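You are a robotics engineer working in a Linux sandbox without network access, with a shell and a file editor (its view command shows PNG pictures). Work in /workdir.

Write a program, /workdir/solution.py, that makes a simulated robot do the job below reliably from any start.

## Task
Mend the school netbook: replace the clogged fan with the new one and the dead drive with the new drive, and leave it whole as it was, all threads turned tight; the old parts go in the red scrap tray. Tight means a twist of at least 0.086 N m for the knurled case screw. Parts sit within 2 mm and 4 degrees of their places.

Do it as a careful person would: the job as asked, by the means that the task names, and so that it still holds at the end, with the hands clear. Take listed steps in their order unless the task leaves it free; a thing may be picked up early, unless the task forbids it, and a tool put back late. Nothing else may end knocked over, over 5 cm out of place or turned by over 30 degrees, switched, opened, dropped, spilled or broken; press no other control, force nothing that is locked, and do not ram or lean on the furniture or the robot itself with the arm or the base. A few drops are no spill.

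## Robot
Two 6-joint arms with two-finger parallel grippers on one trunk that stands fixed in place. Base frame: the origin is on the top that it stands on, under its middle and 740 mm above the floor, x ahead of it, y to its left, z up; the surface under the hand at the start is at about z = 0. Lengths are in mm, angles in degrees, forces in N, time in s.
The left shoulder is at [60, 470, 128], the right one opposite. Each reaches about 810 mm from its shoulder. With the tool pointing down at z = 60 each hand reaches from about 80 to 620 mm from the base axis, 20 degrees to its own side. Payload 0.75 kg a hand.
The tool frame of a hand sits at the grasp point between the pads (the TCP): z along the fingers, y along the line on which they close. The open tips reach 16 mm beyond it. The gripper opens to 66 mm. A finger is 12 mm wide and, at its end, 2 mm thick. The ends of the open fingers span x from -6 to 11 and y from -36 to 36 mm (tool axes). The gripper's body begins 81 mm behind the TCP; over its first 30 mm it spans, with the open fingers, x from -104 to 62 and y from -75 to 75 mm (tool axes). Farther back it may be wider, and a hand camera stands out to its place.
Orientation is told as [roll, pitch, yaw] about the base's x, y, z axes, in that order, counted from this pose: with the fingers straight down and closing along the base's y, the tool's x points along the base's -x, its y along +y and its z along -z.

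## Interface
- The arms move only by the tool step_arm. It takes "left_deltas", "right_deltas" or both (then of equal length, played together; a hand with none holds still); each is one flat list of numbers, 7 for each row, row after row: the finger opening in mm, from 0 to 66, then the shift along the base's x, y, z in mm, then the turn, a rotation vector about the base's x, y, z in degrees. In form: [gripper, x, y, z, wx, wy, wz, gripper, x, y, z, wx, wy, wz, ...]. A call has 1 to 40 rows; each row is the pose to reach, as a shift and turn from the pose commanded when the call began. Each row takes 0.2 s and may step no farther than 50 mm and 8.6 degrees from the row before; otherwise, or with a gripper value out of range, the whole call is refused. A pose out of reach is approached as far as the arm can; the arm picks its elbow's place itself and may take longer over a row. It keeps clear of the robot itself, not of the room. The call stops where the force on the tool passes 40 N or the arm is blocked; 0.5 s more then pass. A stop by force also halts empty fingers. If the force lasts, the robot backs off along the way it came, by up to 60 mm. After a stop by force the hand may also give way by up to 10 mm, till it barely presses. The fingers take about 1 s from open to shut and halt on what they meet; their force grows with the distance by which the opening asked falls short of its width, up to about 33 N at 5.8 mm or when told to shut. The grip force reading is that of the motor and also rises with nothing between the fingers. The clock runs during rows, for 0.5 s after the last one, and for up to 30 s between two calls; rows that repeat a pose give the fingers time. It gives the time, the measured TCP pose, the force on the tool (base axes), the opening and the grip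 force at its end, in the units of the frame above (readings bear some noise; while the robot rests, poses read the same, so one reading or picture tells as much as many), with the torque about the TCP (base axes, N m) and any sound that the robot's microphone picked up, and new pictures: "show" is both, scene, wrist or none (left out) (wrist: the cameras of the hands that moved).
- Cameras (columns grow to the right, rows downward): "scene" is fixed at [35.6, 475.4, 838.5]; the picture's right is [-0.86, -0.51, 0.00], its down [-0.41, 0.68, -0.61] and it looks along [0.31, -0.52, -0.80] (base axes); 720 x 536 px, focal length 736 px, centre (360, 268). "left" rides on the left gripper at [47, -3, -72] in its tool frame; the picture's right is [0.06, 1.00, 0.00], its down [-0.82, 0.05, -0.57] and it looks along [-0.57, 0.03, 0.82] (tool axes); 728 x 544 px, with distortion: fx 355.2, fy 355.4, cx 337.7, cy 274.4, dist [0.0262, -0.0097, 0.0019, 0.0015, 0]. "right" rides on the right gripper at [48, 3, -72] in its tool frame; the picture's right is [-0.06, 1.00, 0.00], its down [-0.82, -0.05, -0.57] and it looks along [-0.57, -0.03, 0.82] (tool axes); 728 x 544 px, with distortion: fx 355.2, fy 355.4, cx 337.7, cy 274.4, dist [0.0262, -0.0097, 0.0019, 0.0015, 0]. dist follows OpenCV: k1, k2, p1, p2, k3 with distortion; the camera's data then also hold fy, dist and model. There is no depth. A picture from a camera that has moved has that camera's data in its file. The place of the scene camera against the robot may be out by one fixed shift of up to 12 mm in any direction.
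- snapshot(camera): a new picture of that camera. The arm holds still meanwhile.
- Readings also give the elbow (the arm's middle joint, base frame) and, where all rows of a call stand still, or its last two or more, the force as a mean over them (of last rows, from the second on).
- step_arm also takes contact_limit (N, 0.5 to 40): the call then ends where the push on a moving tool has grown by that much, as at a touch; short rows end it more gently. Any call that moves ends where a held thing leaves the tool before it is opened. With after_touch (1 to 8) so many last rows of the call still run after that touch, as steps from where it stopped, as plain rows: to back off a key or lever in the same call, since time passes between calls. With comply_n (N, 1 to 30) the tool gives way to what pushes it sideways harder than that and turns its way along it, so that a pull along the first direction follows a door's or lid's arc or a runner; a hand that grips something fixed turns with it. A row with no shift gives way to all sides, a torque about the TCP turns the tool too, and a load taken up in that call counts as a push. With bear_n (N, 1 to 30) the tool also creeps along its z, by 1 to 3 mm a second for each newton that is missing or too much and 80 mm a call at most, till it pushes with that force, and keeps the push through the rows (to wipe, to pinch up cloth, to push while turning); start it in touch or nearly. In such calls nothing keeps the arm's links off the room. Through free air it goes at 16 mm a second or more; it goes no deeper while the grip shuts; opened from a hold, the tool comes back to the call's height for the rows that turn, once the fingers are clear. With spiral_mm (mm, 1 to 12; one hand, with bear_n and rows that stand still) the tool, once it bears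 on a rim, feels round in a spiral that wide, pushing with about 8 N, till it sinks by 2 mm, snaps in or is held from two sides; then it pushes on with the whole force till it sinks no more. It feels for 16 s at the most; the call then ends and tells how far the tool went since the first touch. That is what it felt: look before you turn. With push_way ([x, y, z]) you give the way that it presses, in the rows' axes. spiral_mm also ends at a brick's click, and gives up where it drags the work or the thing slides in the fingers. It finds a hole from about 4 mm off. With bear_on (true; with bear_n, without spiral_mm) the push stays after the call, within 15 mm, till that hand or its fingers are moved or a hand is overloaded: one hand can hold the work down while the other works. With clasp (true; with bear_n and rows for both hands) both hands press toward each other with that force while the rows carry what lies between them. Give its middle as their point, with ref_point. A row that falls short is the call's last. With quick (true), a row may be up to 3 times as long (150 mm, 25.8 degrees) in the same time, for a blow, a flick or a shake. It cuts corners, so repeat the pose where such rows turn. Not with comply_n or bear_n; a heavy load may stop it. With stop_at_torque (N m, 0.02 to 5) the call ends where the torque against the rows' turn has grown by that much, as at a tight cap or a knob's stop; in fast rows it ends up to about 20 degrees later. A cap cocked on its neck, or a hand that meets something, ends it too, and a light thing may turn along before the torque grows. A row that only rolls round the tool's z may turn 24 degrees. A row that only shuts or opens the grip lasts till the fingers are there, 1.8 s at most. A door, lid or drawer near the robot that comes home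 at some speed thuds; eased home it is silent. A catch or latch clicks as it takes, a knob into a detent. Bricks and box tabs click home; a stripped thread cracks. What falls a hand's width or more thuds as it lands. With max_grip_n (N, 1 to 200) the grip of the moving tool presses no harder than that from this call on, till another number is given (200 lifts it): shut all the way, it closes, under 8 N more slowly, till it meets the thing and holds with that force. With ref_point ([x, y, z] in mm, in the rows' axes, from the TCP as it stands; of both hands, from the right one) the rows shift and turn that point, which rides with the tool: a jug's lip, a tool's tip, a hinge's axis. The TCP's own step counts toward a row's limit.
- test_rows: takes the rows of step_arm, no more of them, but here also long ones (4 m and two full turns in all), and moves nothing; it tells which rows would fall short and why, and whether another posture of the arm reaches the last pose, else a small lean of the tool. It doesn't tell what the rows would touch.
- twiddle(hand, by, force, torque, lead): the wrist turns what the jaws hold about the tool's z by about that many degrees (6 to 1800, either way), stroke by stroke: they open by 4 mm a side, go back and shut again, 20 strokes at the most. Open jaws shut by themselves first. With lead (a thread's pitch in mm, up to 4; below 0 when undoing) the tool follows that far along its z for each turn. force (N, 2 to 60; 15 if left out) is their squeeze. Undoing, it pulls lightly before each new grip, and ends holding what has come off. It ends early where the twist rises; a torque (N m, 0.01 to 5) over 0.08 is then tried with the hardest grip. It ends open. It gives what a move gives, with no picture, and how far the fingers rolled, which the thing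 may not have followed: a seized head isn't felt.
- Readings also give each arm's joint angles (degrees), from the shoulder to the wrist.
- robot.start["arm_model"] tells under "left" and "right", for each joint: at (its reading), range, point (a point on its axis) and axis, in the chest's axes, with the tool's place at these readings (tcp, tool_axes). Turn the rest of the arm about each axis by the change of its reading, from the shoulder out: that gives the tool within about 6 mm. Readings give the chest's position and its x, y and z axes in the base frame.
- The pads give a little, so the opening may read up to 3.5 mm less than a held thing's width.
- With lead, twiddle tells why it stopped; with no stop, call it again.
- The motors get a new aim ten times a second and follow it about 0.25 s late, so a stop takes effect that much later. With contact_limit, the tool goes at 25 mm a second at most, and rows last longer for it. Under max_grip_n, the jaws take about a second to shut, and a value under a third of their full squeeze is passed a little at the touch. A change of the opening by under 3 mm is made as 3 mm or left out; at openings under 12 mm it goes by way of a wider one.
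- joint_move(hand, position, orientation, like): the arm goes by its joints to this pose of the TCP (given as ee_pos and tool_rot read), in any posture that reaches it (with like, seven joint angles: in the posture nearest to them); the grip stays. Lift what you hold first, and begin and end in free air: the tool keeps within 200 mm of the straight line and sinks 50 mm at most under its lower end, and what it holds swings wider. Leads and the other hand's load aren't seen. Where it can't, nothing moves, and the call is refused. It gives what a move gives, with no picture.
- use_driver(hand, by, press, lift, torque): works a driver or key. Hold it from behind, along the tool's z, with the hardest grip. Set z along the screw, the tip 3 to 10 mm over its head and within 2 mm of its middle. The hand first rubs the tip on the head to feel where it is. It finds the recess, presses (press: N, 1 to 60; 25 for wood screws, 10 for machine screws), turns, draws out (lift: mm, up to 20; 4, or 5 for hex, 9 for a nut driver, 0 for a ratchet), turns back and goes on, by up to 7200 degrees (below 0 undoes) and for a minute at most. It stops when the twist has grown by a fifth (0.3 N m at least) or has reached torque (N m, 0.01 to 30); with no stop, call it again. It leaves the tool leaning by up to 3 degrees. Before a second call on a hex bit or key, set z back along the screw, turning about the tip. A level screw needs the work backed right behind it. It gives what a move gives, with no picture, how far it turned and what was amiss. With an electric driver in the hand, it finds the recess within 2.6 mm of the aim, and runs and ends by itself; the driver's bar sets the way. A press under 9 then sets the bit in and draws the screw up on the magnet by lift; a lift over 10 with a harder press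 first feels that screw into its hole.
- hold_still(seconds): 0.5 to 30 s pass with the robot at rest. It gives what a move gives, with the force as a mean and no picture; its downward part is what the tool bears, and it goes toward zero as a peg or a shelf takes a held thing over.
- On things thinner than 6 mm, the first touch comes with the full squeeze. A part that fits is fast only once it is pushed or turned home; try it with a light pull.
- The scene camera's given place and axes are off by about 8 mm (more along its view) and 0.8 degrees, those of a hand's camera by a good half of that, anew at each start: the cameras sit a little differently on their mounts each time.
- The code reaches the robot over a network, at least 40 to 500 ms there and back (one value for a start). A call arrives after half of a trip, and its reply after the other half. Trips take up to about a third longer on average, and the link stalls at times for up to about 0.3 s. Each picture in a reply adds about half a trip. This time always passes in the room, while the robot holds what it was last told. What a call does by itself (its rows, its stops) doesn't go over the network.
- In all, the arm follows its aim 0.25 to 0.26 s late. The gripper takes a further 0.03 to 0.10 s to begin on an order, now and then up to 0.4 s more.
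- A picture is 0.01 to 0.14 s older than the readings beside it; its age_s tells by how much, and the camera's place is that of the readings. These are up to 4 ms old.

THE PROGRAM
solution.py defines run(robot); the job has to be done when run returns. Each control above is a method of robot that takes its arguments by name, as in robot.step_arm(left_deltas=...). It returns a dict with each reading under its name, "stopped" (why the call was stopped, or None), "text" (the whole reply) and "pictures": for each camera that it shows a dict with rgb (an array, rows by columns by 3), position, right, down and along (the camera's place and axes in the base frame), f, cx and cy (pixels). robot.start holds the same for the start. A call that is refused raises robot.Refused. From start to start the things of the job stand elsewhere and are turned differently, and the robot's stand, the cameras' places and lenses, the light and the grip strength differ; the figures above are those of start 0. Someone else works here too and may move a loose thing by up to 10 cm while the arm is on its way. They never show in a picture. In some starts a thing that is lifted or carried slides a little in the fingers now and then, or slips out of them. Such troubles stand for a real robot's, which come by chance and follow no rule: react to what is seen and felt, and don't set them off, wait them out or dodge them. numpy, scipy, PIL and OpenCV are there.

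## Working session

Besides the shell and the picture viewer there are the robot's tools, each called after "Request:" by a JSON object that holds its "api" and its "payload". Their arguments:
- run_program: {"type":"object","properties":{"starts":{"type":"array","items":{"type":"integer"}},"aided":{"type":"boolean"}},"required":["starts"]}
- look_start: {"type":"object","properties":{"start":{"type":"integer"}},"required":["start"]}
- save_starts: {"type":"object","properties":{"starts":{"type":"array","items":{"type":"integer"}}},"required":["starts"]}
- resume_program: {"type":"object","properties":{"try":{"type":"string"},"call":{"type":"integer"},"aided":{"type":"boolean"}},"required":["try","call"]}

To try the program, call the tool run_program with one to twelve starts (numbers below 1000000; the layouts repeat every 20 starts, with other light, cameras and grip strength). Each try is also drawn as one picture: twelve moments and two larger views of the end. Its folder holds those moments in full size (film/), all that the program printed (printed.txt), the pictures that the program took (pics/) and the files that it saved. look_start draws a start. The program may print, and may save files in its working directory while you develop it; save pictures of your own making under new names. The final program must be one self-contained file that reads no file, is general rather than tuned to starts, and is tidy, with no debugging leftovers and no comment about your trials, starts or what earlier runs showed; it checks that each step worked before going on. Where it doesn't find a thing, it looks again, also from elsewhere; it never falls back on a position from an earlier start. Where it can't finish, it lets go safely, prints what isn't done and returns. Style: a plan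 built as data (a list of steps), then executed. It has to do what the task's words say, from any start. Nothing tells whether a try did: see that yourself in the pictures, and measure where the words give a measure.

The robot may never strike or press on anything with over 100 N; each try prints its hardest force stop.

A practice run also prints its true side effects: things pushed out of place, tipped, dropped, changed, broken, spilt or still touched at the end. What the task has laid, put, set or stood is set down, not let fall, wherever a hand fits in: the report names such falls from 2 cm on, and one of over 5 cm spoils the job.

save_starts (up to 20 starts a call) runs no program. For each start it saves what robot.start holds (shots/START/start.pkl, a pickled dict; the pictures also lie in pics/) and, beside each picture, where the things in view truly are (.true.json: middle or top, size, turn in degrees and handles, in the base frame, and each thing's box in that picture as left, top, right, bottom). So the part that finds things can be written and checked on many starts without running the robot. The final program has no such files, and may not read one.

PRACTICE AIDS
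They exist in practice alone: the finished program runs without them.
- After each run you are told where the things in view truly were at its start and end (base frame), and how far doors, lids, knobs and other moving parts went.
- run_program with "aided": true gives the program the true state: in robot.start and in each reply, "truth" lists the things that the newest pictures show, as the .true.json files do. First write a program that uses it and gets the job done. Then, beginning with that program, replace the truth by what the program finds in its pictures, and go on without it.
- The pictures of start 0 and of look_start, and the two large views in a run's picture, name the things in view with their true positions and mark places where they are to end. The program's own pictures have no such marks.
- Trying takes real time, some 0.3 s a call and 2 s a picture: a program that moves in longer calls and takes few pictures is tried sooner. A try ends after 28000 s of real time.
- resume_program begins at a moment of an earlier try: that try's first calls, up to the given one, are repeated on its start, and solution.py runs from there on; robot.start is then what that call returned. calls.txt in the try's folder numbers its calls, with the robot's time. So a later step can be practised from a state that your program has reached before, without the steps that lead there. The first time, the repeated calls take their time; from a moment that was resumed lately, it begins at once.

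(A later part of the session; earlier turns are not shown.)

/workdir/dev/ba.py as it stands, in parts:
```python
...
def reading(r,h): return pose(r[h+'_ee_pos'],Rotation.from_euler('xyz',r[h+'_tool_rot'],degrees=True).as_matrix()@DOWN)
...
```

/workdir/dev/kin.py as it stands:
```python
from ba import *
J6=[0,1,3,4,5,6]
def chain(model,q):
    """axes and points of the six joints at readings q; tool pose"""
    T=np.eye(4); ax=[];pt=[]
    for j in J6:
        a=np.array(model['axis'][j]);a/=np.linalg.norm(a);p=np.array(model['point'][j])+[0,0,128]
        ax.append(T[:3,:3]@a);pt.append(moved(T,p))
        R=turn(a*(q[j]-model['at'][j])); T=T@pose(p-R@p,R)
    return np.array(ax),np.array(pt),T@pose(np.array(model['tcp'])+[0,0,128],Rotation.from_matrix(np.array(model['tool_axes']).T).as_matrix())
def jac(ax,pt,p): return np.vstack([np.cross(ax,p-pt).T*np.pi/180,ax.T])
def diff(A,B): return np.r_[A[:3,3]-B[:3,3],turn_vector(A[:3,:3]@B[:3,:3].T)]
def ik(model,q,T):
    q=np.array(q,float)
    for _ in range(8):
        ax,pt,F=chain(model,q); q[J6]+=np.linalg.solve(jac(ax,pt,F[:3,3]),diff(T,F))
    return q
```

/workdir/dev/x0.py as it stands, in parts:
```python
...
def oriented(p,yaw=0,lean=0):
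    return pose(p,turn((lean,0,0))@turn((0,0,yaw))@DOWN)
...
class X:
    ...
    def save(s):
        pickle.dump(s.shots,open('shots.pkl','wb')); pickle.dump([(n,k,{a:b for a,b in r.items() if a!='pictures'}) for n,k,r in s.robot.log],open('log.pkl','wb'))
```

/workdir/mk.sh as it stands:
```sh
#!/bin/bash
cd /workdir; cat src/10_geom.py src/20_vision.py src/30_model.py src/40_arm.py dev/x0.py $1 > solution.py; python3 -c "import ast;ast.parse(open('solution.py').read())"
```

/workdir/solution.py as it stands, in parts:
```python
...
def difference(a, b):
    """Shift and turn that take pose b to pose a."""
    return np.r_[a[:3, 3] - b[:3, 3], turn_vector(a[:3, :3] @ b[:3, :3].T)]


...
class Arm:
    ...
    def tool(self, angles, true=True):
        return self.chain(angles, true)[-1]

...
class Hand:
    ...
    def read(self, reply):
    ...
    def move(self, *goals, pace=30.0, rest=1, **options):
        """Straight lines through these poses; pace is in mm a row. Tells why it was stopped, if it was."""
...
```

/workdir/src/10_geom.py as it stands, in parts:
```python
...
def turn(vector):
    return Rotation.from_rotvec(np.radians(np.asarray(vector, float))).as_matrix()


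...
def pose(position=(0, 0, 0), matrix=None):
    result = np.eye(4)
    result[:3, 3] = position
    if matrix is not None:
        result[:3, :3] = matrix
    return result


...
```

```bash
cd /workdir; cat > dev/k4.py <<'EOF'
from kin import *
L=pickle.load(open(sys.argv[1]+'/log.pkl','rb')); h=sys.argv[2]; m=L[0][2]['arm_model'][h]
C=reading(L[0][2],h); qc0=qr0=np.array(m['at'])[J6]; t0=0
for i,(nm,kw,r) in enumerate(L[:int(sys.argv[4])]):
    if nm=='step_arm' and h+'_deltas' in kw:
        d=np.array(kw[h+'_deltas'][-6:]); C=pose(C[:3,3]+d[:3],turn(d[3:])@C[:3,:3])
        q=np.array(r[h+'_joint angles']);T=reading(r,h); qr=ik(m,q,T)[J6]; qc=ik(m,q,C)[J6]
        if i>=int(sys.argv[3]): print(i,len(kw[h+'_deltas'])//7,round(r['t']-t0,1),'dc',qc-qc0,'dq',qr-qr0,'e',qc-qr,'q',q[J6] if abs(qr-qr0).max()>5 else '')
        qc0,qr0=qc,qr
    t0=r.get('t',t0)
EOF
python3 dev/k4.py runs/004_start3 right 2 46
```

```text
2 6 2.0 dc [10.28  6.27  2.93  3.68 -6.29 16.46] dq [10.39  5.89  2.74  3.03 -6.07 16.6 ] e [-0.11  0.38  0.19  0.64 -0.22 -0.14] q [50.   9.1 88.1  3.1 86.6 55.9]
4 2 1.6 dc [-0.8  -1.56 -1.37  0.3  -0.01 -1.3 ] dq [-0.69 -0.49 -0.58  0.48 -0.19 -1.15] e [-0.21 -0.69 -0.6   0.46 -0.04 -0.28] q 
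5 2 1.1 dc [ 0.75  1.21  1.32 -0.32  0.28  1.22] dq [ 0.49  0.07  0.51 -0.24  0.13  0.97] e [ 0.04  0.44  0.21  0.38  0.11 -0.03] q 
6 2 1.2 dc [-0.7   0.06 -1.35  0.28  0.04 -1.19] dq [-0.3   0.3  -0.63  0.09  0.35 -0.78] e [-0.36  0.2  -0.5   0.57 -0.2  -0.44] q 
7 2 1.2 dc [ 0.43 -1.22  1.38  0.04 -0.44  1.12] dq [ 0.03 -0.17  0.3   0.   -0.3   0.52] e [ 0.03 -0.85  0.58  0.6  -0.35  0.16] q 
8 2 1.2 dc [ 0.09 -0.03  0.04  0.04 -0.01 -1.06] dq [ 0.04 -0.25  0.27  0.21 -0.33 -0.47] e [ 0.08 -0.63  0.35  0.44 -0.03 -0.44] q 
9 13 3.4 dc [ -8.74   6.71  -2.22   7.42 -10.96  50.96] dq [ -7.89   5.73  -1.7    6.56 -10.29  50.99] e [-0.77  0.34 -0.18  1.3  -0.7  -0.47] q [ 41.7  14.3  86.3  10.2  75.9 106. ]
11 2 1.6 dc [-0.35 -1.41  1.32  1.14 -0.2  -1.51] dq [-0.28  0.08  0.26  0.96 -0.04 -0.47] e [-0.83 -1.15  0.88  1.47 -0.86 -1.5 ] q 
12 2 1.2 dc [ 0.    0.    0.03  0.15  0.01 -0.34] dq [-0.04 -0.01  0.01  0.13  0.08 -0.56] e [-0.79 -1.13  0.9   1.49 -0.92 -1.28] q 
13 2 1.1 dc [ 0.    0.    0.02 -0.01  0.   -0.01] dq [-0.01 -0.04  0.06  0.   -0.02 -0.01] e [-0.78 -1.09  0.87  1.48 -0.91 -1.28] q 
14 2 1.2 dc [ 0.    0.   -0.11  0.01  0.    0.  ] dq [-0.01 -0.02  0.   -0.    0.01 -0.01] e [-0.77 -1.07  0.75  1.49 -0.92 -1.27] q 
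15 2 1.2 dc [ 0.    0.   -0.14  0.01  0.    0.01] dq [-0.02 -0.02  0.01  0.03  0.11 -0.02] e [-0.75 -1.05  0.6   1.47 -1.03 -1.24] q 
16 2 1.2 dc [-0.    0.   -0.21  0.03 -0.    0.09] dq [-0.15 -0.07  0.04  0.25 -0.22 -0.2 ] e [-0.6  -0.98  0.35  1.25 -0.81 -0.95] q 
17 2 1.2 dc [ 0.06 -0.05 -0.53 -0.51 -0.02  0.87] dq [-0.01  0.04 -0.12 -0.28 -0.14  0.47] e [-0.53 -1.07 -0.06  1.02 -0.7  -0.55] q 
18 2 1.1 dc [ 0.08  0.02  0.04  0.33 -0.02 -1.09] dq [-0.03 -0.08 -0.09  0.03  0.3  -0.1 ] e [-0.42 -0.97  0.07  1.33 -1.01 -1.53] q 
19 7 2.3 dc [  4.72  21.22 -23.5    0.4    1.05  35.49] dq [  4.53  20.47 -23.53   0.43   1.3   34.6 ] e [-0.24 -0.21  0.11  1.3  -1.26 -0.64] q [ 45.7  34.6  62.9  11.7  77.3 139.7]
21 2 1.6 dc [-0.85 -1.41 -0.2   0.46  0.05 -1.21] dq [-0.54  0.1  -0.56  0.29  0.26 -0.54] e [-0.55 -1.72  0.47  1.47 -1.47 -1.31] q 
22 2 1.2 dc [ 0.24 -0.    1.31 -0.01 -0.25  0.12] dq [ 0.02 -0.02  0.34  0.03 -0.15 -0.14] e [-0.33 -1.7   1.44  1.42 -1.57 -1.06] q 
23 2 1.2 dc [ 0.1  -0.01 -0.88 -0.02 -0.07  0.86] dq [ 0.   -0.07 -0.23  0.04  0.3   0.35] e [-0.23 -1.64  0.8   1.37 -1.94 -0.55] q 
24 2 1.1 dc [ 0.06  0.01  0.82  0.03 -0.27 -1.07] dq [ 0.03 -0.04  0.03  0.02 -0.06 -0.37] e [-0.2  -1.59  1.59  1.37 -2.15 -1.25] q 
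25 2 1.2 dc [ 0.02 -0.01  0.05 -0.03 -0.02  1.07] dq [-0.    0.06 -0.08  0.03 -0.13  0.38] e [-0.18 -1.66  1.72  1.31 -2.04 -0.56] q 
26 2 1.2 dc [ 0.    0.01 -0.04  0.05  0.03 -1.07] dq [ 0.01 -0.02  0.03 -0.   -0.01  0.01] e [-0.18 -1.63  1.65  1.36 -2.   -1.64] q 
27 2 1.2 dc [ 0.   -0.   -0.    0.01  0.   -0.  ] dq [ 0.01 -0.02  0.03 -0.   -0.01  0.01] e [-0.19 -1.62  1.62  1.37 -1.99 -1.64] q 
28 2 1.1 dc [-0. -0. -0.  0.  0. -0.] dq [ 0.02 -0.03  0.07  0.   -0.04  0.01] e [-0.2  -1.59  1.54  1.37 -1.94 -1.65] q 
29 3 1.4 dc [-0.    2.38  3.45  0.23 -4.4  -0.81] dq [ 0.01  0.96  4.35  0.25 -5.21 -1.34] e [-0.21 -0.17  0.65  1.35 -1.13 -1.12] q [ 45.3  35.5  67.   12.5  72.2 138.1]
31 2 1.6 dc [-0.26 -0.02 -1.86  0.02  0.88  1.15] dq [ 0.01  0.32 -1.51 -0.12  1.3   0.99] e [-0.48 -0.51  0.3   1.5  -1.56 -0.96] q 
32 2 1.2 dc [-0.15 -1.44  1.37  0.04 -0.48 -1.31] dq [-0.01 -0.06  0.31  0.06 -0.38 -0.78] e [-0.62 -1.89  1.35  1.48 -1.65 -1.48] q 
33 2 1.2 dc [-0.05 -0.02  0.1  -0.03 -0.1   1.05] dq [-0.01 -0.08  0.15  0.05  0.15  0.57] e [-0.66 -1.83  1.3   1.4  -1.9  -1.  ] q 
34 2 1.2 dc [-0.05  0.01 -0.02  0.04  0.04 -1.19] dq [-0.13  0.05 -0.11  0.04 -0.07 -0.73] e [-0.59 -1.86  1.38  1.39 -1.8  -1.47] q 
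35 2 1.1 dc [ 0.26 -0.02  0.04 -0.   -0.04  1.14] dq [-0.04 -0.07  0.06 -0.1   0.13  0.5 ] e [-0.3  -1.81  1.36  1.49 -1.96 -0.83] q 
36 2 1.2 dc [ 0.33  0.01  0.03  0.    0.02 -1.08] dq [ 0.08  0.01  0.03  0.17 -0.36 -0.61] e [-0.05 -1.81  1.36  1.32 -1.58 -1.31] q 
37 2 1.2 dc [ 0.04 -0.02  0.06 -0.01  0.    1.19] dq [ 0.18 -0.04  0.   -0.12  0.1   0.73] e [-0.19 -1.79  1.41  1.43 -1.68 -0.85] q 
38 2 1.2 dc [-0.55  0.01  0.01  0.01 -0.03 -1.14] dq [-0.02 -0.03  0.05 -0.03  0.02 -0.5 ] e [-0.72 -1.75  1.37  1.47 -1.73 -1.49] q 
39 5 1.8 dc [-0.09  1.96  1.4   0.16 -2.02 -0.24] dq [-0.16  0.97  0.73  0.06 -1.56 -0.51] e [-0.65 -0.76  2.04  1.57 -2.2  -1.22] q 
40 2 1.2 dc [ 0.08 -1.56  0.33 -0.06 -0.53  1.1 ] dq [-0.05 -0.61  1.31  0.16 -1.39  0.68] e [-0.53 -1.72  1.06  1.36 -1.34 -0.81] q 
41 2 1.1 dc [ 0.28  1.42 -1.49  0.07  0.88 -1.14] dq [ 0.03  0.17 -0.96 -0.14  1.19 -0.32] e [-0.28 -0.47  0.53  1.57 -1.64 -1.63] q 
42 2 1.2 dc [ 0.09 -0.11  1.36 -0.04 -0.42 -0.02] dq [ 0.03  0.01  0.56  0.06 -0.26 -0.18] e [-0.22 -0.59  1.34  1.46 -1.81 -1.47] q 
43 2 1.2 dc [ 0.03 -0.16 -1.31 -0.03 -0.04  0.99] dq [ 0.08  0.03 -0.51 -0.32  0.02  0.66] e [-0.27 -0.78  0.53  1.76 -1.87 -1.14] q 
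44 2 1.2 dc [-0.16 -0.45  1.3   0.41  0.06 -1.22] dq [-0.01 -0.11  0.47  0.32 -0.02 -0.77] e [-0.42 -1.12  1.36  1.84 -1.78 -1.59] q 
45 2 1.1 dc [-0.07  0.09 -1.26  0.05 -0.07  1.12] dq [ 0.01  0.08 -0.43  0.35 -0.21  0.39] e [-0.49 -1.11  0.53  1.55 -1.64 -0.86] q 
```

```bash
cd /workdir
cat > dev/x2.py <<'EOF'
def run(robot):
    x=X(robot); L,R=x.H['left'],x.H['right']; out=[]
    try:
        L.move(oriented((-68,200,130),0)); R.move(oriented((40,-60,130),-90,12))
        c={h.name:h.angles+h.lead for h in(L,R)}
        def step(d,rows=1,tag=''):
            kw={}
            for h in(L,R):
                a=c[h.name]; b=a+d; c[h.name]=b
                kw[h.name+'_deltas']=[66,*difference(h.arm.tool(b,False),h.arm.tool(a,False)).round(4).tolist()]*rows
            r=x.robot.step_arm(**kw); L.read(r);R.read(r)
            out.append((tag,rows,np.array(d),{h.name:(c[h.name].copy(),h.angles.copy(),h.force,r[h.name+'_torque']) for h in(L,R)}))
        E=np.eye(6)
        for j in range(6):
            for n,s in((10,1),(16,-1),(16,1)):
                for k in range(n): step(E[j]*s*.2,1,f's{j}')
            step(-2*E[j],1,'back')
        for k in range(4): step(np.zeros(6),10,'hold')
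        rng=np.random.default_rng(1); tot=np.zeros(6)
        for k in range(200):
            d=rng.normal(0,1,6)*rng.choice([.15,.4,1.0],6)*(rng.random(6)<.8)-.15*tot*(np.abs(tot)>1.5); tot+=d
            step(d,int(rng.choice([1,2,4])),'rand')
    finally:
        pickle.dump(out,open('id.pkl','wb'))
EOF
./mk.sh dev/x2.py
```

```text
(no output)
```

Request:
{"api": "run_program", "payload": {"starts": [3,8], "aided": true}}

```text
start 3: the program ran to its end; ended at 526 s after 464 calls; force stops 0; side effects: none; picture: runs/005_start3/film.png
truly, at the start (base frame, mm): new fan middle [410.0, -245.0, 25.0], turned -90.0 degrees; new drive middle [410.0, -350.0, 24.0], turned -90.0 degrees; service cover middle [321.0, -45.0, 54.0], turned -90.0 degrees; knurled case screw middle [277.0, 58.0, 52.0], turned -90.0 degrees; knurled case screw middle [277.0, -148.0, 52.0], turned -90.0 degrees; long-life battery middle [407.0, -45.0, 47.0], turned -90.0 degrees; clogged fan middle [320.0, 5.0, 41.0], turned -90.0 degrees; scrap tray top [390.0, 215.0, 16.0], turned -90.0 degrees; red scrap tray middle [390.0, 215.0, 23.0], turned -90.0 degrees; school netbook middle [345.0, -45.0, 33.0], turned -90.0 degrees; blue work board middle [340.0, -45.0, 11.0], turned -90.0 degrees; netbook leaflet middle [610.0, -70.0, 133.0], turned -90.0 degrees
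truly, at the end (base frame, mm): new fan middle [410.0, -245.0, 25.0], turned -90.0 degrees; new drive middle [410.0, -350.0, 24.0], turned -90.0 degrees; service cover middle [321.0, -45.0, 54.0], turned -90.0 degrees; knurled case screw middle [277.0, 58.0, 52.0], turned -90.0 degrees; knurled case screw middle [277.0, -148.0, 52.0], turned -90.0 degrees; long-life battery middle [407.0, -45.0, 47.0], turned -90.0 degrees; clogged fan middle [320.0, 5.0, 41.0], turned -90.0 degrees; scrap tray top [390.0, 215.0, 16.0], turned -90.0 degrees; school netbook middle [345.0, -45.0, 33.0], turned -90.0 degrees; blue work board middle [340.0, -45.0, 11.0], turned -90.0 degrees; red scrap tray middle [390.0, 215.0, 23.0], turned -90.0 degrees; netbook leaflet middle [610.0, -70.0, 133.0], turned -90.0 degrees
fingers 0.8813559322033898
  see#0  left share 0.98/159 corr [ 4.96  7.56  1.32  2.74  0.53 -0.85] tip [ -5.58 153.63 216.04]
fingers 0.8559322033898306
  see#1  right share 0.99/145 corr [ 1.88  6.88 -1.04 -0.84 -4.42  5.78] tip [   0.57 -181.76  215.29]

start 8: the program ran to its end; ended at 514 s after 464 calls; force stops 0; side effects: none; picture: runs/005_start8/film.png
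truly, at the start (base frame, mm): new fan middle [410.0, -195.0, 25.0], turned -90.0 degrees; new drive middle [410.0, -300.0, 24.0], turned -90.0 degrees; service cover middle [322.0, 5.0, 54.0], turned -90.0 degrees; knurled case screw middle [277.0, 108.0, 52.0], turned -90.0 degrees; knurled case screw middle [277.0, -98.0, 52.0], turned -90.0 degrees; long-life battery middle [407.0, 5.0, 47.0], turned -90.0 degrees; clogged fan middle [320.0, 55.0, 41.0], turned -90.0 degrees; scrap tray top [390.0, 265.0, 16.0], turned -90.0 degrees; school netbook middle [345.0, 5.0, 33.0], turned -90.0 degrees; blue work board middle [340.0, 5.0, 11.0], turned -90.0 degrees; red scrap tray middle [390.0, 265.0, 23.0], turned -90.0 degrees; netbook leaflet middle [605.0, 5.0, 133.0], turned -90.0 degrees
truly, at the end (base frame, mm): new fan middle [410.0, -195.0, 25.0], turned -90.0 degrees; new drive middle [410.0, -300.0, 24.0], turned -90.0 degrees; service cover middle [322.0, 5.0, 54.0], turned -90.0 degrees; knurled case screw middle [277.0, 108.0, 52.0], turned -90.0 degrees; knurled case screw middle [277.0, -98.0, 52.0], turned -90.0 degrees; long-life battery middle [407.0, 5.0, 47.0], turned -90.0 degrees; clogged fan middle [320.0, 55.0, 41.0], turned -90.0 degrees; scrap tray top [390.0, 265.0, 16.0], turned -90.0 degrees; school netbook middle [345.0, 5.0, 33.0], turned -90.0 degrees; blue work board middle [340.0, 5.0, 11.0], turned -90.0 degrees; red scrap tray middle [390.0, 265.0, 23.0], turned -90.0 degrees; netbook leaflet middle [605.0, 5.0, 133.0], turned -90.0 degrees
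fingers 0.9322033898305084
  see#0  left share 0.95/396 corr [ 1.19 -7.1  -1.2   0.45 -3.46 -1.17] tip [-71.06  75.63 262.46]
fingers 0.923728813559322
  see#1  right share 0.99/149 corr [ 5.43 -2.69 -1.4  -3.25 -1.86  2.88] tip [ -24.73 -160.08  214.98]
```

```bash
cd /workdir; python3 -c "import matplotlib; print(matplotlib.__version__)"; cat > dev/k5.py <<'EOF'
from lib import *
im=np.full((4*230,6*260,3),255,np.uint8)
r=0
for run in sorted(glob.glob('runs/005_*')):
    D=pickle.load(open(run+'/id.pkl','rb'))
    for h in('left','right'):
        for j in range(6):
            S=[d for d in D if d[0]==f's{j}']; c=np.array([d[3][h][0] for d in S]); q=np.array([d[3][h][1] for d in S])
            X=(c[:,j]-c[:,j].min())*70+15+260*j; Y=215-(q[:,j]-q[:,j].min())*70+230*r
            P=np.int32(np.c_[X,Y]); cv2.polylines(im,[P],False,(200,0,0),1,cv2.LINE_AA)
            for p in P: cv2.circle(im,tuple(p),2,(0,0,200),-1)
            cv2.putText(im,f'{run[-6:]} {h} j{j+1}',(260*j+5,230*r+15),0,.45,(0,0,0))
            if r==0: print(j,'others std',q.std(0))
        r+=1
Image.fromarray(im).save('v/a.png')
EOF
python3 dev/k5.py
```

```text
0 others std [0.79 0.15 0.14 0.05 0.16 0.12]
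1 others std [0.08 0.78 0.07 0.07 0.14 0.12]
2 others std [0.03 0.13 0.83 0.08 0.14 0.11]
3 others std [0.02 0.03 0.2  0.89 0.1  0.04]
4 others std [0.02 0.03 0.06 0.14 0.93 0.05]
5 others std [0.02 0.03 0.06 0.13 0.1  0.9 ]Traceback (most recent call last):
  File "<string>", line 1, in <module>
    import matplotlib; print(matplotlib.__version__)
    ^^^^^^^^^^^^^^^^^
ModuleNotFoundError: No module named 'matplotlib'
```

View /workdir/v/a.png

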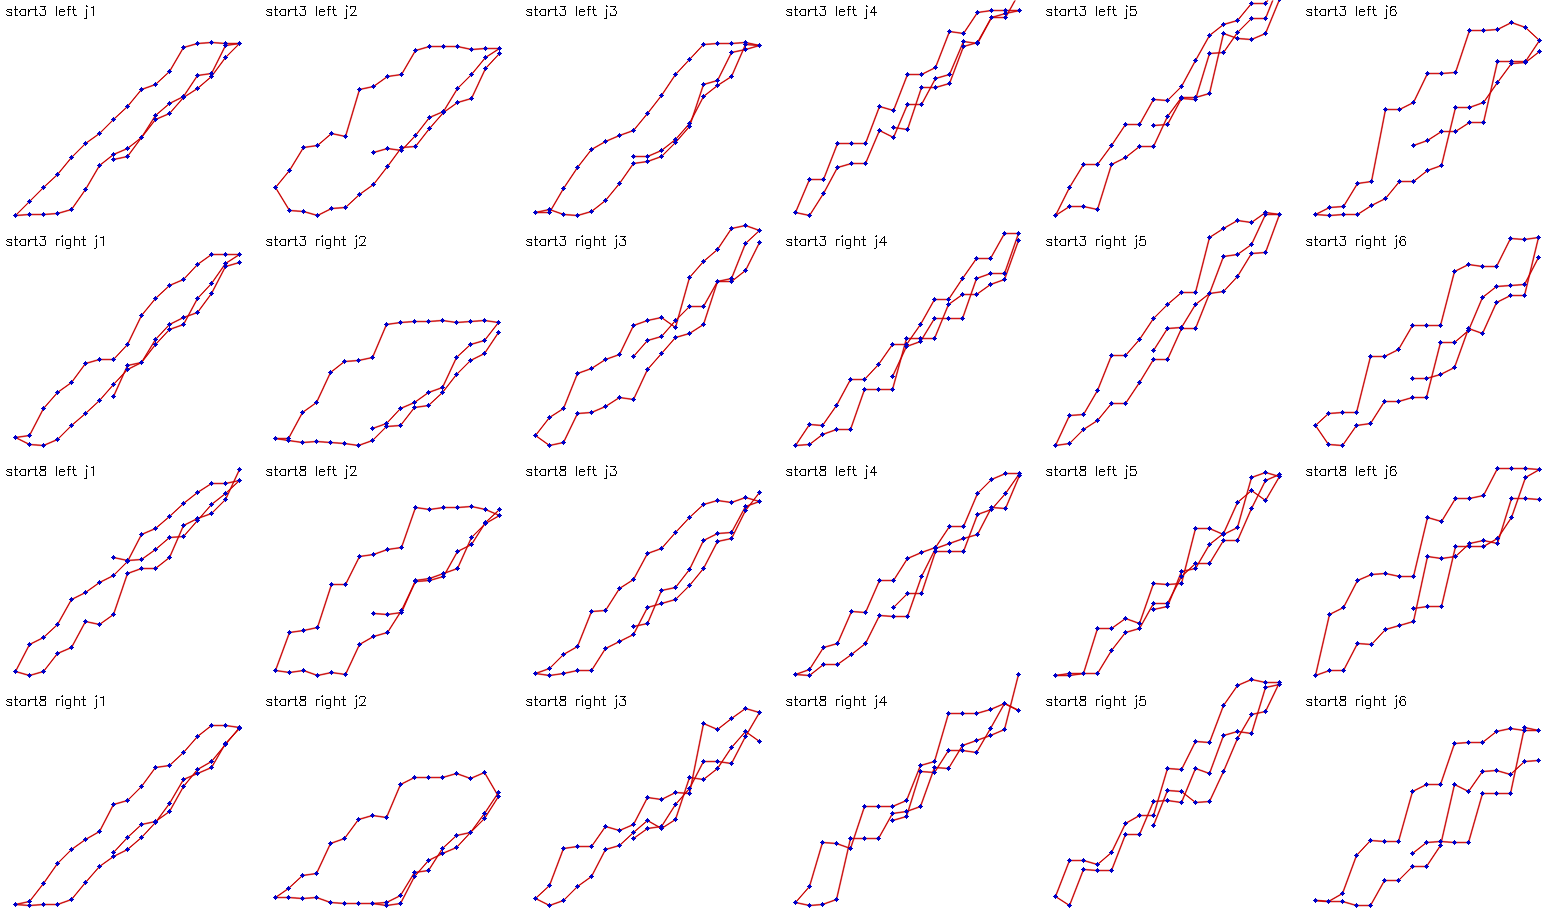

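```bash
cd /workdir && ls -la . src dev runs && cat mk.sh && cat src/10_geom.py src/20_vision.py
```

```text
.:
total 76
drwxr-xr-x  9 agent agent  4096 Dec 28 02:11 .
drwxr-xr-x 22 root  root   4096 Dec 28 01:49 ..
drwxr-xr-x  2 agent agent  4096 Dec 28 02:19 dev
-rwxr-xr-x  1 agent agent   181 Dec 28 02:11 mk.sh
drwxr-xr-x  2 agent agent  4096 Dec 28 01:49 pics
drwxr-xr-x  9 agent agent  4096 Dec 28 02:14 runs
drwxr-xr-x 22 agent agent  4096 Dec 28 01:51 shots
-rw-r--r--  1 agent agent 29849 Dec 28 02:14 solution.py
drwxr-xr-x  2 agent agent  4096 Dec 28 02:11 src
drwxr-xr-x  3 agent agent  4096 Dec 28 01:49 start0
drwxr-xr-x  2 agent agent  4096 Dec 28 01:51 v

dev:
total 67924
drwxr-xr-x 2 agent agent     4096 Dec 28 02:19 .
drwxr-xr-x 9 agent agent     4096 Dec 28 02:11 ..
-rw-r--r-- 1 agent agent     2101 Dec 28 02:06 ba.py
-rw-r--r-- 1 agent agent     1842 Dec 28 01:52 base0.py
-rw-r--r-- 1 agent agent     2482 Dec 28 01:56 cams.pkl
-rw-r--r-- 1 agent agent     1353 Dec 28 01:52 e1.py
-rw-r--r-- 1 agent agent     1773 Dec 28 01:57 e2.py
-rw-r--r-- 1 agent agent     2171 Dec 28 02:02 f1.py
-rw-r--r-- 1 agent agent     1346 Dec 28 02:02 f2.py
-rw-r--r-- 1 agent agent     1699 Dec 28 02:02 f3.py
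-rw-r--r-- 1 agent agent     3022 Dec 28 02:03 f4.py
-rw-r--r-- 1 agent agent 68925594 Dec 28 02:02 fing.pkl
-rw-r--r-- 1 agent agent    26151 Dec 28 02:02 fl.pkl
-rw-r--r-- 1 agent agent     2554 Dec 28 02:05 fx.pkl
-rw-r--r-- 1 agent agent      547 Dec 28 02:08 k1.py
-rw-r--r-- 1 agent agent     2806 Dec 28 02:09 k2.py
-rw-r--r-- 1 agent agent     1174 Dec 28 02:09 k3.py
-rw-r--r-- 1 agent agent      643 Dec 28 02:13 k4.py
-rw-r--r-- 1 agent agent      752 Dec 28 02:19 k5.py
-rw-r--r-- 1 agent agent      836 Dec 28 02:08 kin.py
-rw-r--r-- 1 agent agent     2428 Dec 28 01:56 lib.py
-rw-r--r-- 1 agent agent     1016 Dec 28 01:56 m1.py
-rw-r--r-- 1 agent agent      496 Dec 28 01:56 m2.py
-rw-r--r-- 1 agent agent   490272 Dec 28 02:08 m3.pkl
-rw-r--r-- 1 agent agent     3469 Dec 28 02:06 m3.py
-rw-r--r-- 1 agent agent     1025 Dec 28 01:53 mont.py
-rw-r--r-- 1 agent agent     3684 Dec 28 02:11 x0.py
-rw-r--r-- 1 agent agent     1822 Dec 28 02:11 x1.py
-rw-r--r-- 1 agent agent     1195 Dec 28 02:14 x2.py

runs:
total 36
drwxr-xr-x 9 agent agent 4096 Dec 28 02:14 .
drwxr-xr-x 9 agent agent 4096 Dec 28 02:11 ..
drwxr-xr-x 4 agent agent 4096 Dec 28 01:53 002_start3
drwxr-xr-x 4 agent agent 4096 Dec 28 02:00 003_start1
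drwxr-xr-x 4 agent agent 4096 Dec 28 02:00 003_start3
drwxr-xr-x 4 agent agent 4096 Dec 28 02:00 003_start8
drwxr-xr-x 4 agent agent 4096 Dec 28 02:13 004_start3
drwxr-xr-x 4 agent agent 4096 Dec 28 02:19 005_start3
drwxr-xr-x 4 agent agent 4096 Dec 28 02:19 005_start8

src:
total 40
drwxr-xr-x 2 agent agent  4096 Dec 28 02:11 .
drwxr-xr-x 9 agent agent  4096 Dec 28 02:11 ..
-rw-r--r-- 1 agent agent  2010 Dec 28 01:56 10_geom.py
-rw-r--r-- 1 agent agent 10938 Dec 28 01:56 20_vision.py
-rw-r--r-- 1 agent agent  2000 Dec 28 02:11 30_model.py
-rw-r--r-- 1 agent agent 10022 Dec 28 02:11 40_arm.py
#!/bin/bash
cd /workdir; cat src/10_geom.py src/20_vision.py src/30_model.py src/40_arm.py dev/x0.py $1 > solution.py; python3 -c "import ast;ast.parse(open('solution.py').read())"
import numpy as np
import cv2
from scipy.ndimage import gaussian_filter1d, maximum_filter1d
from scipy.spatial.transform import Rotation

# ---------------------------------------------------------------- geometry
# Poses are 4x4 matrices in mm. A twist is [shift in mm, rotation vector in degrees].

DOWN = np.diag([-1.0, 1.0, -1.0])


def turn(vector):
    return Rotation.from_rotvec(np.radians(np.asarray(vector, float))).as_matrix()


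def turn_vector(matrix):
    return np.degrees(Rotation.from_matrix(matrix).as_rotvec())


def pose(position=(0, 0, 0), matrix=None):
    result = np.eye(4)
    result[:3, 3] = position
    if matrix is not None:
        result[:3, :3] = matrix
    return result


def flat(x, y, z=0.0, yaw=0.0):
    return pose((x, y, z), turn((0, 0, yaw)))


def inv(a):
    return pose(-a[:3, :3].T @ a[:3, 3], a[:3, :3].T)


def moved(a, points):
    return np.asarray(points, float) @ a[:3, :3].T + a[:3, 3]


def from_twist(twist):
    return pose(twist[:3], turn(twist[3:]))


def to_twist(a):
    return np.r_[a[:3, 3], turn_vector(a[:3, :3])]


def heading(a):
    return np.degrees(np.arctan2(a[1, 0], a[0, 0]))


def tilt(a):
    return np.degrees(np.arccos(np.clip(a[2, 2], -1, 1)))


def wrap(angle, period=360.0):
    return (angle + period / 2) % period - period / 2


def skew(v):
    return np.array([[0, -v[2], v[1]], [v[2], 0, -v[0]], [-v[1], v[0], 0.0]])


def adjoint(a):
    """Carries a twist from the frame a into the frame in which a is given."""
    result = np.zeros((6, 6))
    result[:3, :3] = result[3:, 3:] = a[:3, :3]
    result[:3, 3:] = skew(a[:3, 3]) @ a[:3, :3] * np.pi / 180
    return result


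def spread(shift, angle, frame=None):
    """Covariance of a twist with these standard deviations in the given frame."""
    cov = np.diag(np.r_[np.broadcast_to(shift, 3), np.broadcast_to(angle, 3)].astype(float) ** 2)
    return cov if frame is None else carried(cov, frame)


def carried(cov, frame):
    return adjoint(frame) @ cov @ adjoint(frame).T


# ---------------------------------------------------------------- fitting outlines to pictures
# An outline is an array with a row for each sample: point, tangent, kind, slack in mm.
# Seen from above, what the kind names lies on the left of the tangent.

LIGHT, DARK, BLUE, RED, GREEN, GROOVE, STRIPE, ANY = range(8)


def line(a, b, kind, slack=0.1, step=3.0):
    a, b = np.array(a, float), np.array(b, float)
    length = np.linalg.norm(b - a)
    count = max(1, int(length / step))
    rows = np.empty((count, 8))
    rows[:, :3] = a + np.outer((np.arange(count) + 0.5) / count, b - a)
    rows[:, 3:] = [*(b - a) / length, kind, slack]
    return rows


def box(x0, x1, y0, y1, z, kind, slack=0.1, step=3.0, corner=1.0, sides="nrfl"):
    """A level rectangle with the kind inside; its sides are near, right, far and left."""
    ends = {"n": ((x0, y1 - corner), (x0, y0 + corner)), "r": ((x0 + corner, y0), (x1 - corner, y0)),
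            "f": ((x1, y0 + corner), (x1, y1 - corner)), "l": ((x1 - corner, y1), (x0 + corner, y1))}
    return np.vstack([line((*ends[s][0], z), (*ends[s][1], z), kind, slack, step) for s in sides])


def ring(x, y, z, radius, kind, slack=0.1, count=20):
    angle = np.arange(count) * 2 * np.pi / count
    c, s, one = np.cos(angle), np.sin(angle), np.ones(count)
    return np.c_[x + radius * c, y + radius * s, z * one, -s, c, 0 * one, kind * one, slack * one]


def placed(a, outline):
    return np.c_[moved(a, outline[:, :3]), outline[:, 3:6] @ a[:3, :3].T, outline[:, 6:]]


class View:
    """One picture, with its lens and a mask of what hides the work."""

    def __init__(self, picture):
        self.rgb = np.asarray(picture["rgb"])[..., :3]
        self.focal = np.array([picture["f"], picture.get("fy", picture["f"])], float)
        self.centre = np.array([picture["cx"], picture["cy"]], float) - 0.5
        self.dist = np.array(picture.get("dist", np.zeros(5)), float)
        self.told = pose(picture["position"], Rotation.from_matrix(
            np.c_[picture["right"], picture["down"], picture["along"]]).as_matrix())
        self.smooth = cv2.GaussianBlur(self.rgb.astype(np.float32), (0, 0), 0.6)
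        self.hidden = np.zeros(self.rgb.shape[:2], np.uint8)

    def project(self, points):
        xy = points[..., :2] / np.maximum(points[..., 2:], 1.0)
        xy = np.clip(xy, -1.8, 1.8)
        x, y = xy[..., 0], xy[..., 1]
        k1, k2, p1, p2, k3 = self.dist
        r2 = x * x + y * y
        radial = 1 + r2 * (k1 + r2 * (k2 + r2 * k3))
        bent = np.stack([x * radial + 2 * p1 * x * y + p2 * (r2 + 2 * x * x),
                         y * radial + p1 * (r2 + 2 * y * y) + 2 * p2 * x * y], -1)
        return bent * self.focal + self.centre

    def rays(self, pixels):
        matrix = np.array([[self.focal[0], 0, self.centre[0]], [0, self.focal[1], self.centre[1]], [0, 0, 1]])
        xy = cv2.undistortPoints(np.asarray(pixels, float).reshape(-1, 1, 2), matrix, self.dist)[:, 0]
        return np.c_[xy, np.ones(len(xy))]

    def sample(self, pixels, image=None):
        pixels = pixels.astype(np.float32)
        return cv2.remap(self.smooth if image is None else image, pixels[..., 0], pixels[..., 1],
                         cv2.INTER_LINEAR, borderMode=cv2.BORDER_REPLICATE)

    def clear(self, pixels):
        rows, cols = self.hidden.shape
        u, v = np.rint(pixels[..., 0]).astype(int), np.rint(pixels[..., 1]).astype(int)
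        inside = (u > 1) & (u < cols - 2) & (v > 1) & (v < rows - 2)
        return inside & (self.hidden[np.clip(v, 0, rows - 1), np.clip(u, 0, cols - 1)] == 0)

    def silhouette(self, points, margin):
        """Mask of a convex body, given by points in the camera's frame."""
        mask = np.zeros_like(self.hidden)
        i, j = np.triu_indices(len(points), 1)
        share = np.linspace(0, 1, 12)[:, None, None]
        cloud = (points[i] * share + points[j] * (1 - share)).reshape(-1, 3)
        cloud = cloud[cloud[:, 2] > 5]
        if len(cloud) > 2:
            hull = cv2.convexHull(np.rint(self.project(cloud)).astype(np.int32))
            cv2.fillConvexPoly(mask, hull, 1)
            cv2.polylines(mask, [hull], True, 1, max(1, 2 * margin))
        return mask

    def plan(self, camera, xs, ys, z):
        """The level plane at height z, resampled on a grid; and where it is seen."""
        grid = np.stack(np.meshgrid(xs, ys, [z], indexing="ij"), -1)[:, :, 0]
        local = moved(inv(camera), grid)
        pixels = self.project(local)
        return self.sample(pixels), self.clear(pixels) & (local[..., 2] > 10)


def across(view, outline, at):
    """Where the samples show, their left-hand normals, and how these pixels move with a twist."""
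    points = outline[:, :3]
    local = moved(at, points)
    pixels = view.project(local)
    slope = np.stack([(view.project(local + 0.05 * axis) - pixels) / 0.05 for axis in at[:3, :3].T], -1)
    tangent = np.einsum("nij,nj->ni", slope, outline[:, 3:6])
    tangent /= np.linalg.norm(tangent, axis=1, keepdims=True) + 1e-9
    normal = np.c_[tangent[:, 1], -tangent[:, 0]]
    shift = np.einsum("ni,nij->nj", normal, slope)
    usable = (local[:, 2] > 15) & (np.abs(local[:, :2]).max(1) < 1.3 * local[:, 2]) & view.clear(pixels)
    return pixels, normal, np.c_[shift, np.cross(points, shift) * np.pi / 180], usable


def responses(view, kinds, pixels, normal, reach):
    """How much each spot along each normal looks like the sample's kind of edge."""
    pad = 5
    offsets = np.arange(-reach - pad, reach + pad + 1)
    spots = pixels[:, None] + offsets[None, :, None] * normal[:, None]
    along = np.c_[normal[:, 1], -normal[:, 0]][:, None]
    rgb = sum(view.sample(spots + k * along) for k in (-2, -1, 0, 1, 2)) / 5
    grey = rgb.mean(-1)
    level = gaussian_filter1d(grey, 2.5, axis=1) + 25
    red, green, blue = rgb.transpose(2, 0, 1)
    channel = np.select([kinds[:, None] == k for k in (DARK, BLUE, RED, GREEN)],
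                        [-grey, blue - red, 0.7 * (red - green), 1.5 * (green - red)], grey)
    result = gaussian_filter1d(channel, 0.8, axis=1, order=1) / level
    bend = gaussian_filter1d(grey, 1.1, axis=1, order=2) / level
    slope = gaussian_filter1d(grey, 1.1, axis=1, order=1) / level
    result[kinds == GROOVE] = (2 * bend - 0.7 * np.abs(slope))[kinds == GROOVE]
    result[kinds == STRIPE] = (-4 * bend - 1.4 * np.abs(slope))[kinds == STRIPE]
    result[kinds == ANY] = np.abs(result[kinds == ANY])
    clear = maximum_filter1d((~view.clear(spots)).astype(np.uint8), 5, axis=1) == 0
    return np.where(clear, result, 0)[:, pad:-pad], clear[:, pad:-pad]


def search(view, outline, at, cov, rng):
    """The twist, within the given spread, that lays the outline on the most edges."""
    pixels, normal, jacobian, usable = across(view, outline, at)
    usable = np.flatnonzero(usable)
    if len(usable) < 6:
        return np.zeros(6)
    usable = usable[np.linspace(0, len(usable) - 1, min(len(usable), 260)).astype(int)]
    root = np.linalg.cholesky(cov + 1e-9 * np.eye(6))
    moves = jacobian[usable] @ root
    width = np.median(np.linalg.norm(moves, axis=1))
    reach = int(np.clip(3.5 * width + 4, 6, 110))
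    strength, clear = responses(view, outline[usable, 6], pixels[usable], normal[usable], reach)
    peaks = np.where(strength >= maximum_filter1d(strength, 3, axis=1), np.clip(strength / 0.06, 0, 1), 0)
    offsets = np.arange(-reach, reach + 1)
    distance2 = (offsets[:, None] - offsets[None]) ** 2.0
    index = np.arange(len(usable))
    guesses, blur = rng.standard_normal((2500, 6)) * 1.1, max(width / 3, 1.2)
    guesses[0] = 0
    scale = np.linalg.inv(np.eye(6) + moves.T @ moves / len(usable) / blur ** 2)
    while True:
        field = (peaks[:, None, :] * np.exp(-distance2 / (2 * blur ** 2)).astype(np.float32)).max(-1)
        field = np.where(clear, field, 0.3)
        landed = np.clip(np.rint(guesses @ moves.T).astype(int) + reach, 0, 2 * reach)
        score = field[index, landed].mean(1) - 0.004 * (guesses ** 2).sum(1)
        best = guesses[np.argsort(-score)[:40]]
        if blur <= 1.2:
            return root @ best[0]
        blur = max(blur * 0.7, 1.19)
        scale = np.linalg.inv(4 * np.eye(6) + 6 * moves.T @ moves / len(usable) / blur ** 2)
        guesses = np.vstack([best, np.repeat(best, 40, 0)
                             + rng.standard_normal((1600, 6)) @ np.linalg.cholesky(scale).T])


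def matches(view, outline, at, reach):
    """Offsets of the nearest fitting edges, their Jacobians and deviations; and how many could show."""
    pixels, normal, jacobian, usable = across(view, outline, at)
    index = np.flatnonzero(usable)
    if not len(index):
        return index, np.zeros(0), np.zeros((0, 6)), np.zeros(0), 0
    strength, clear = responses(view, outline[index, 6], pixels[index], normal[index], reach + 1)
    before, here, after = strength[:, :-2], strength[:, 1:-1], strength[:, 2:]
    offsets = np.arange(-reach, reach + 1)
    peak = (here >= before) & (here > after) & (here > 0.018) & clear[:, :-2] & clear[:, 2:]
    best = np.argmax(peak * np.sqrt(np.abs(here)) * np.exp(-0.5 * (offsets / (0.6 * reach)) ** 2), axis=1)
    rows = np.arange(len(index))
    a, b, c = before[rows, best], here[rows, best], after[rows, best]
    found = peak[rows, best]
    offset = offsets[best] + 0.5 * (a - c) / np.minimum(a - 2 * b + c, -1e-9)
    per_mm = np.linalg.norm(jacobian[index, :3], axis=1)
    deviation = np.sqrt(0.25 ** 2 + (0.012 / np.maximum(b, 0.01)) ** 2 + (outline[index, 7] * per_mm) ** 2)
    return index[found], offset[found], jacobian[index[found]], deviation[found], int(clear[:, reach + 1].sum())


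class Fit:
    """An outline laid on a picture: its pose in the camera's frame, and how well it is known."""

    def __init__(self, view, outline, guess, cov, coarse=True):
        rng = np.random.default_rng(0)
        self.at = guess
        if coarse:
            for share in (1.0, 0.09):
                self.at = self.at @ from_twist(search(view, outline, self.at, cov * share, rng))
        prior = np.linalg.inv(cov + 1e-9 * np.eye(6))
        for reach in (6, 4, 3, 3):
            index, offset, jacobian, deviation, self.shown = matches(view, outline, self.at, reach)
            step, away = np.zeros(6), to_twist(inv(guess) @ self.at)
            for soften in (reach / 2, reach / 3, 1, 1):
                misfit = (offset - jacobian @ step) / deviation
                weight = 1 / (1 + (misfit / (1.5 * soften)) ** 2) ** 2 / deviation ** 2 / 5
                self.information = jacobian.T @ (weight[:, None] * jacobian)
                step = np.linalg.solve(self.information + prior, jacobian.T @ (weight * offset) - prior @ away)
            self.at = self.at @ from_twist(step)
        self.agreeing = index[np.abs(offset - jacobian @ step) < 2.5 * deviation]
        self.share = len(self.agreeing) / max(self.shown, 1)
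        self.cov = np.linalg.inv(self.information + prior)
```

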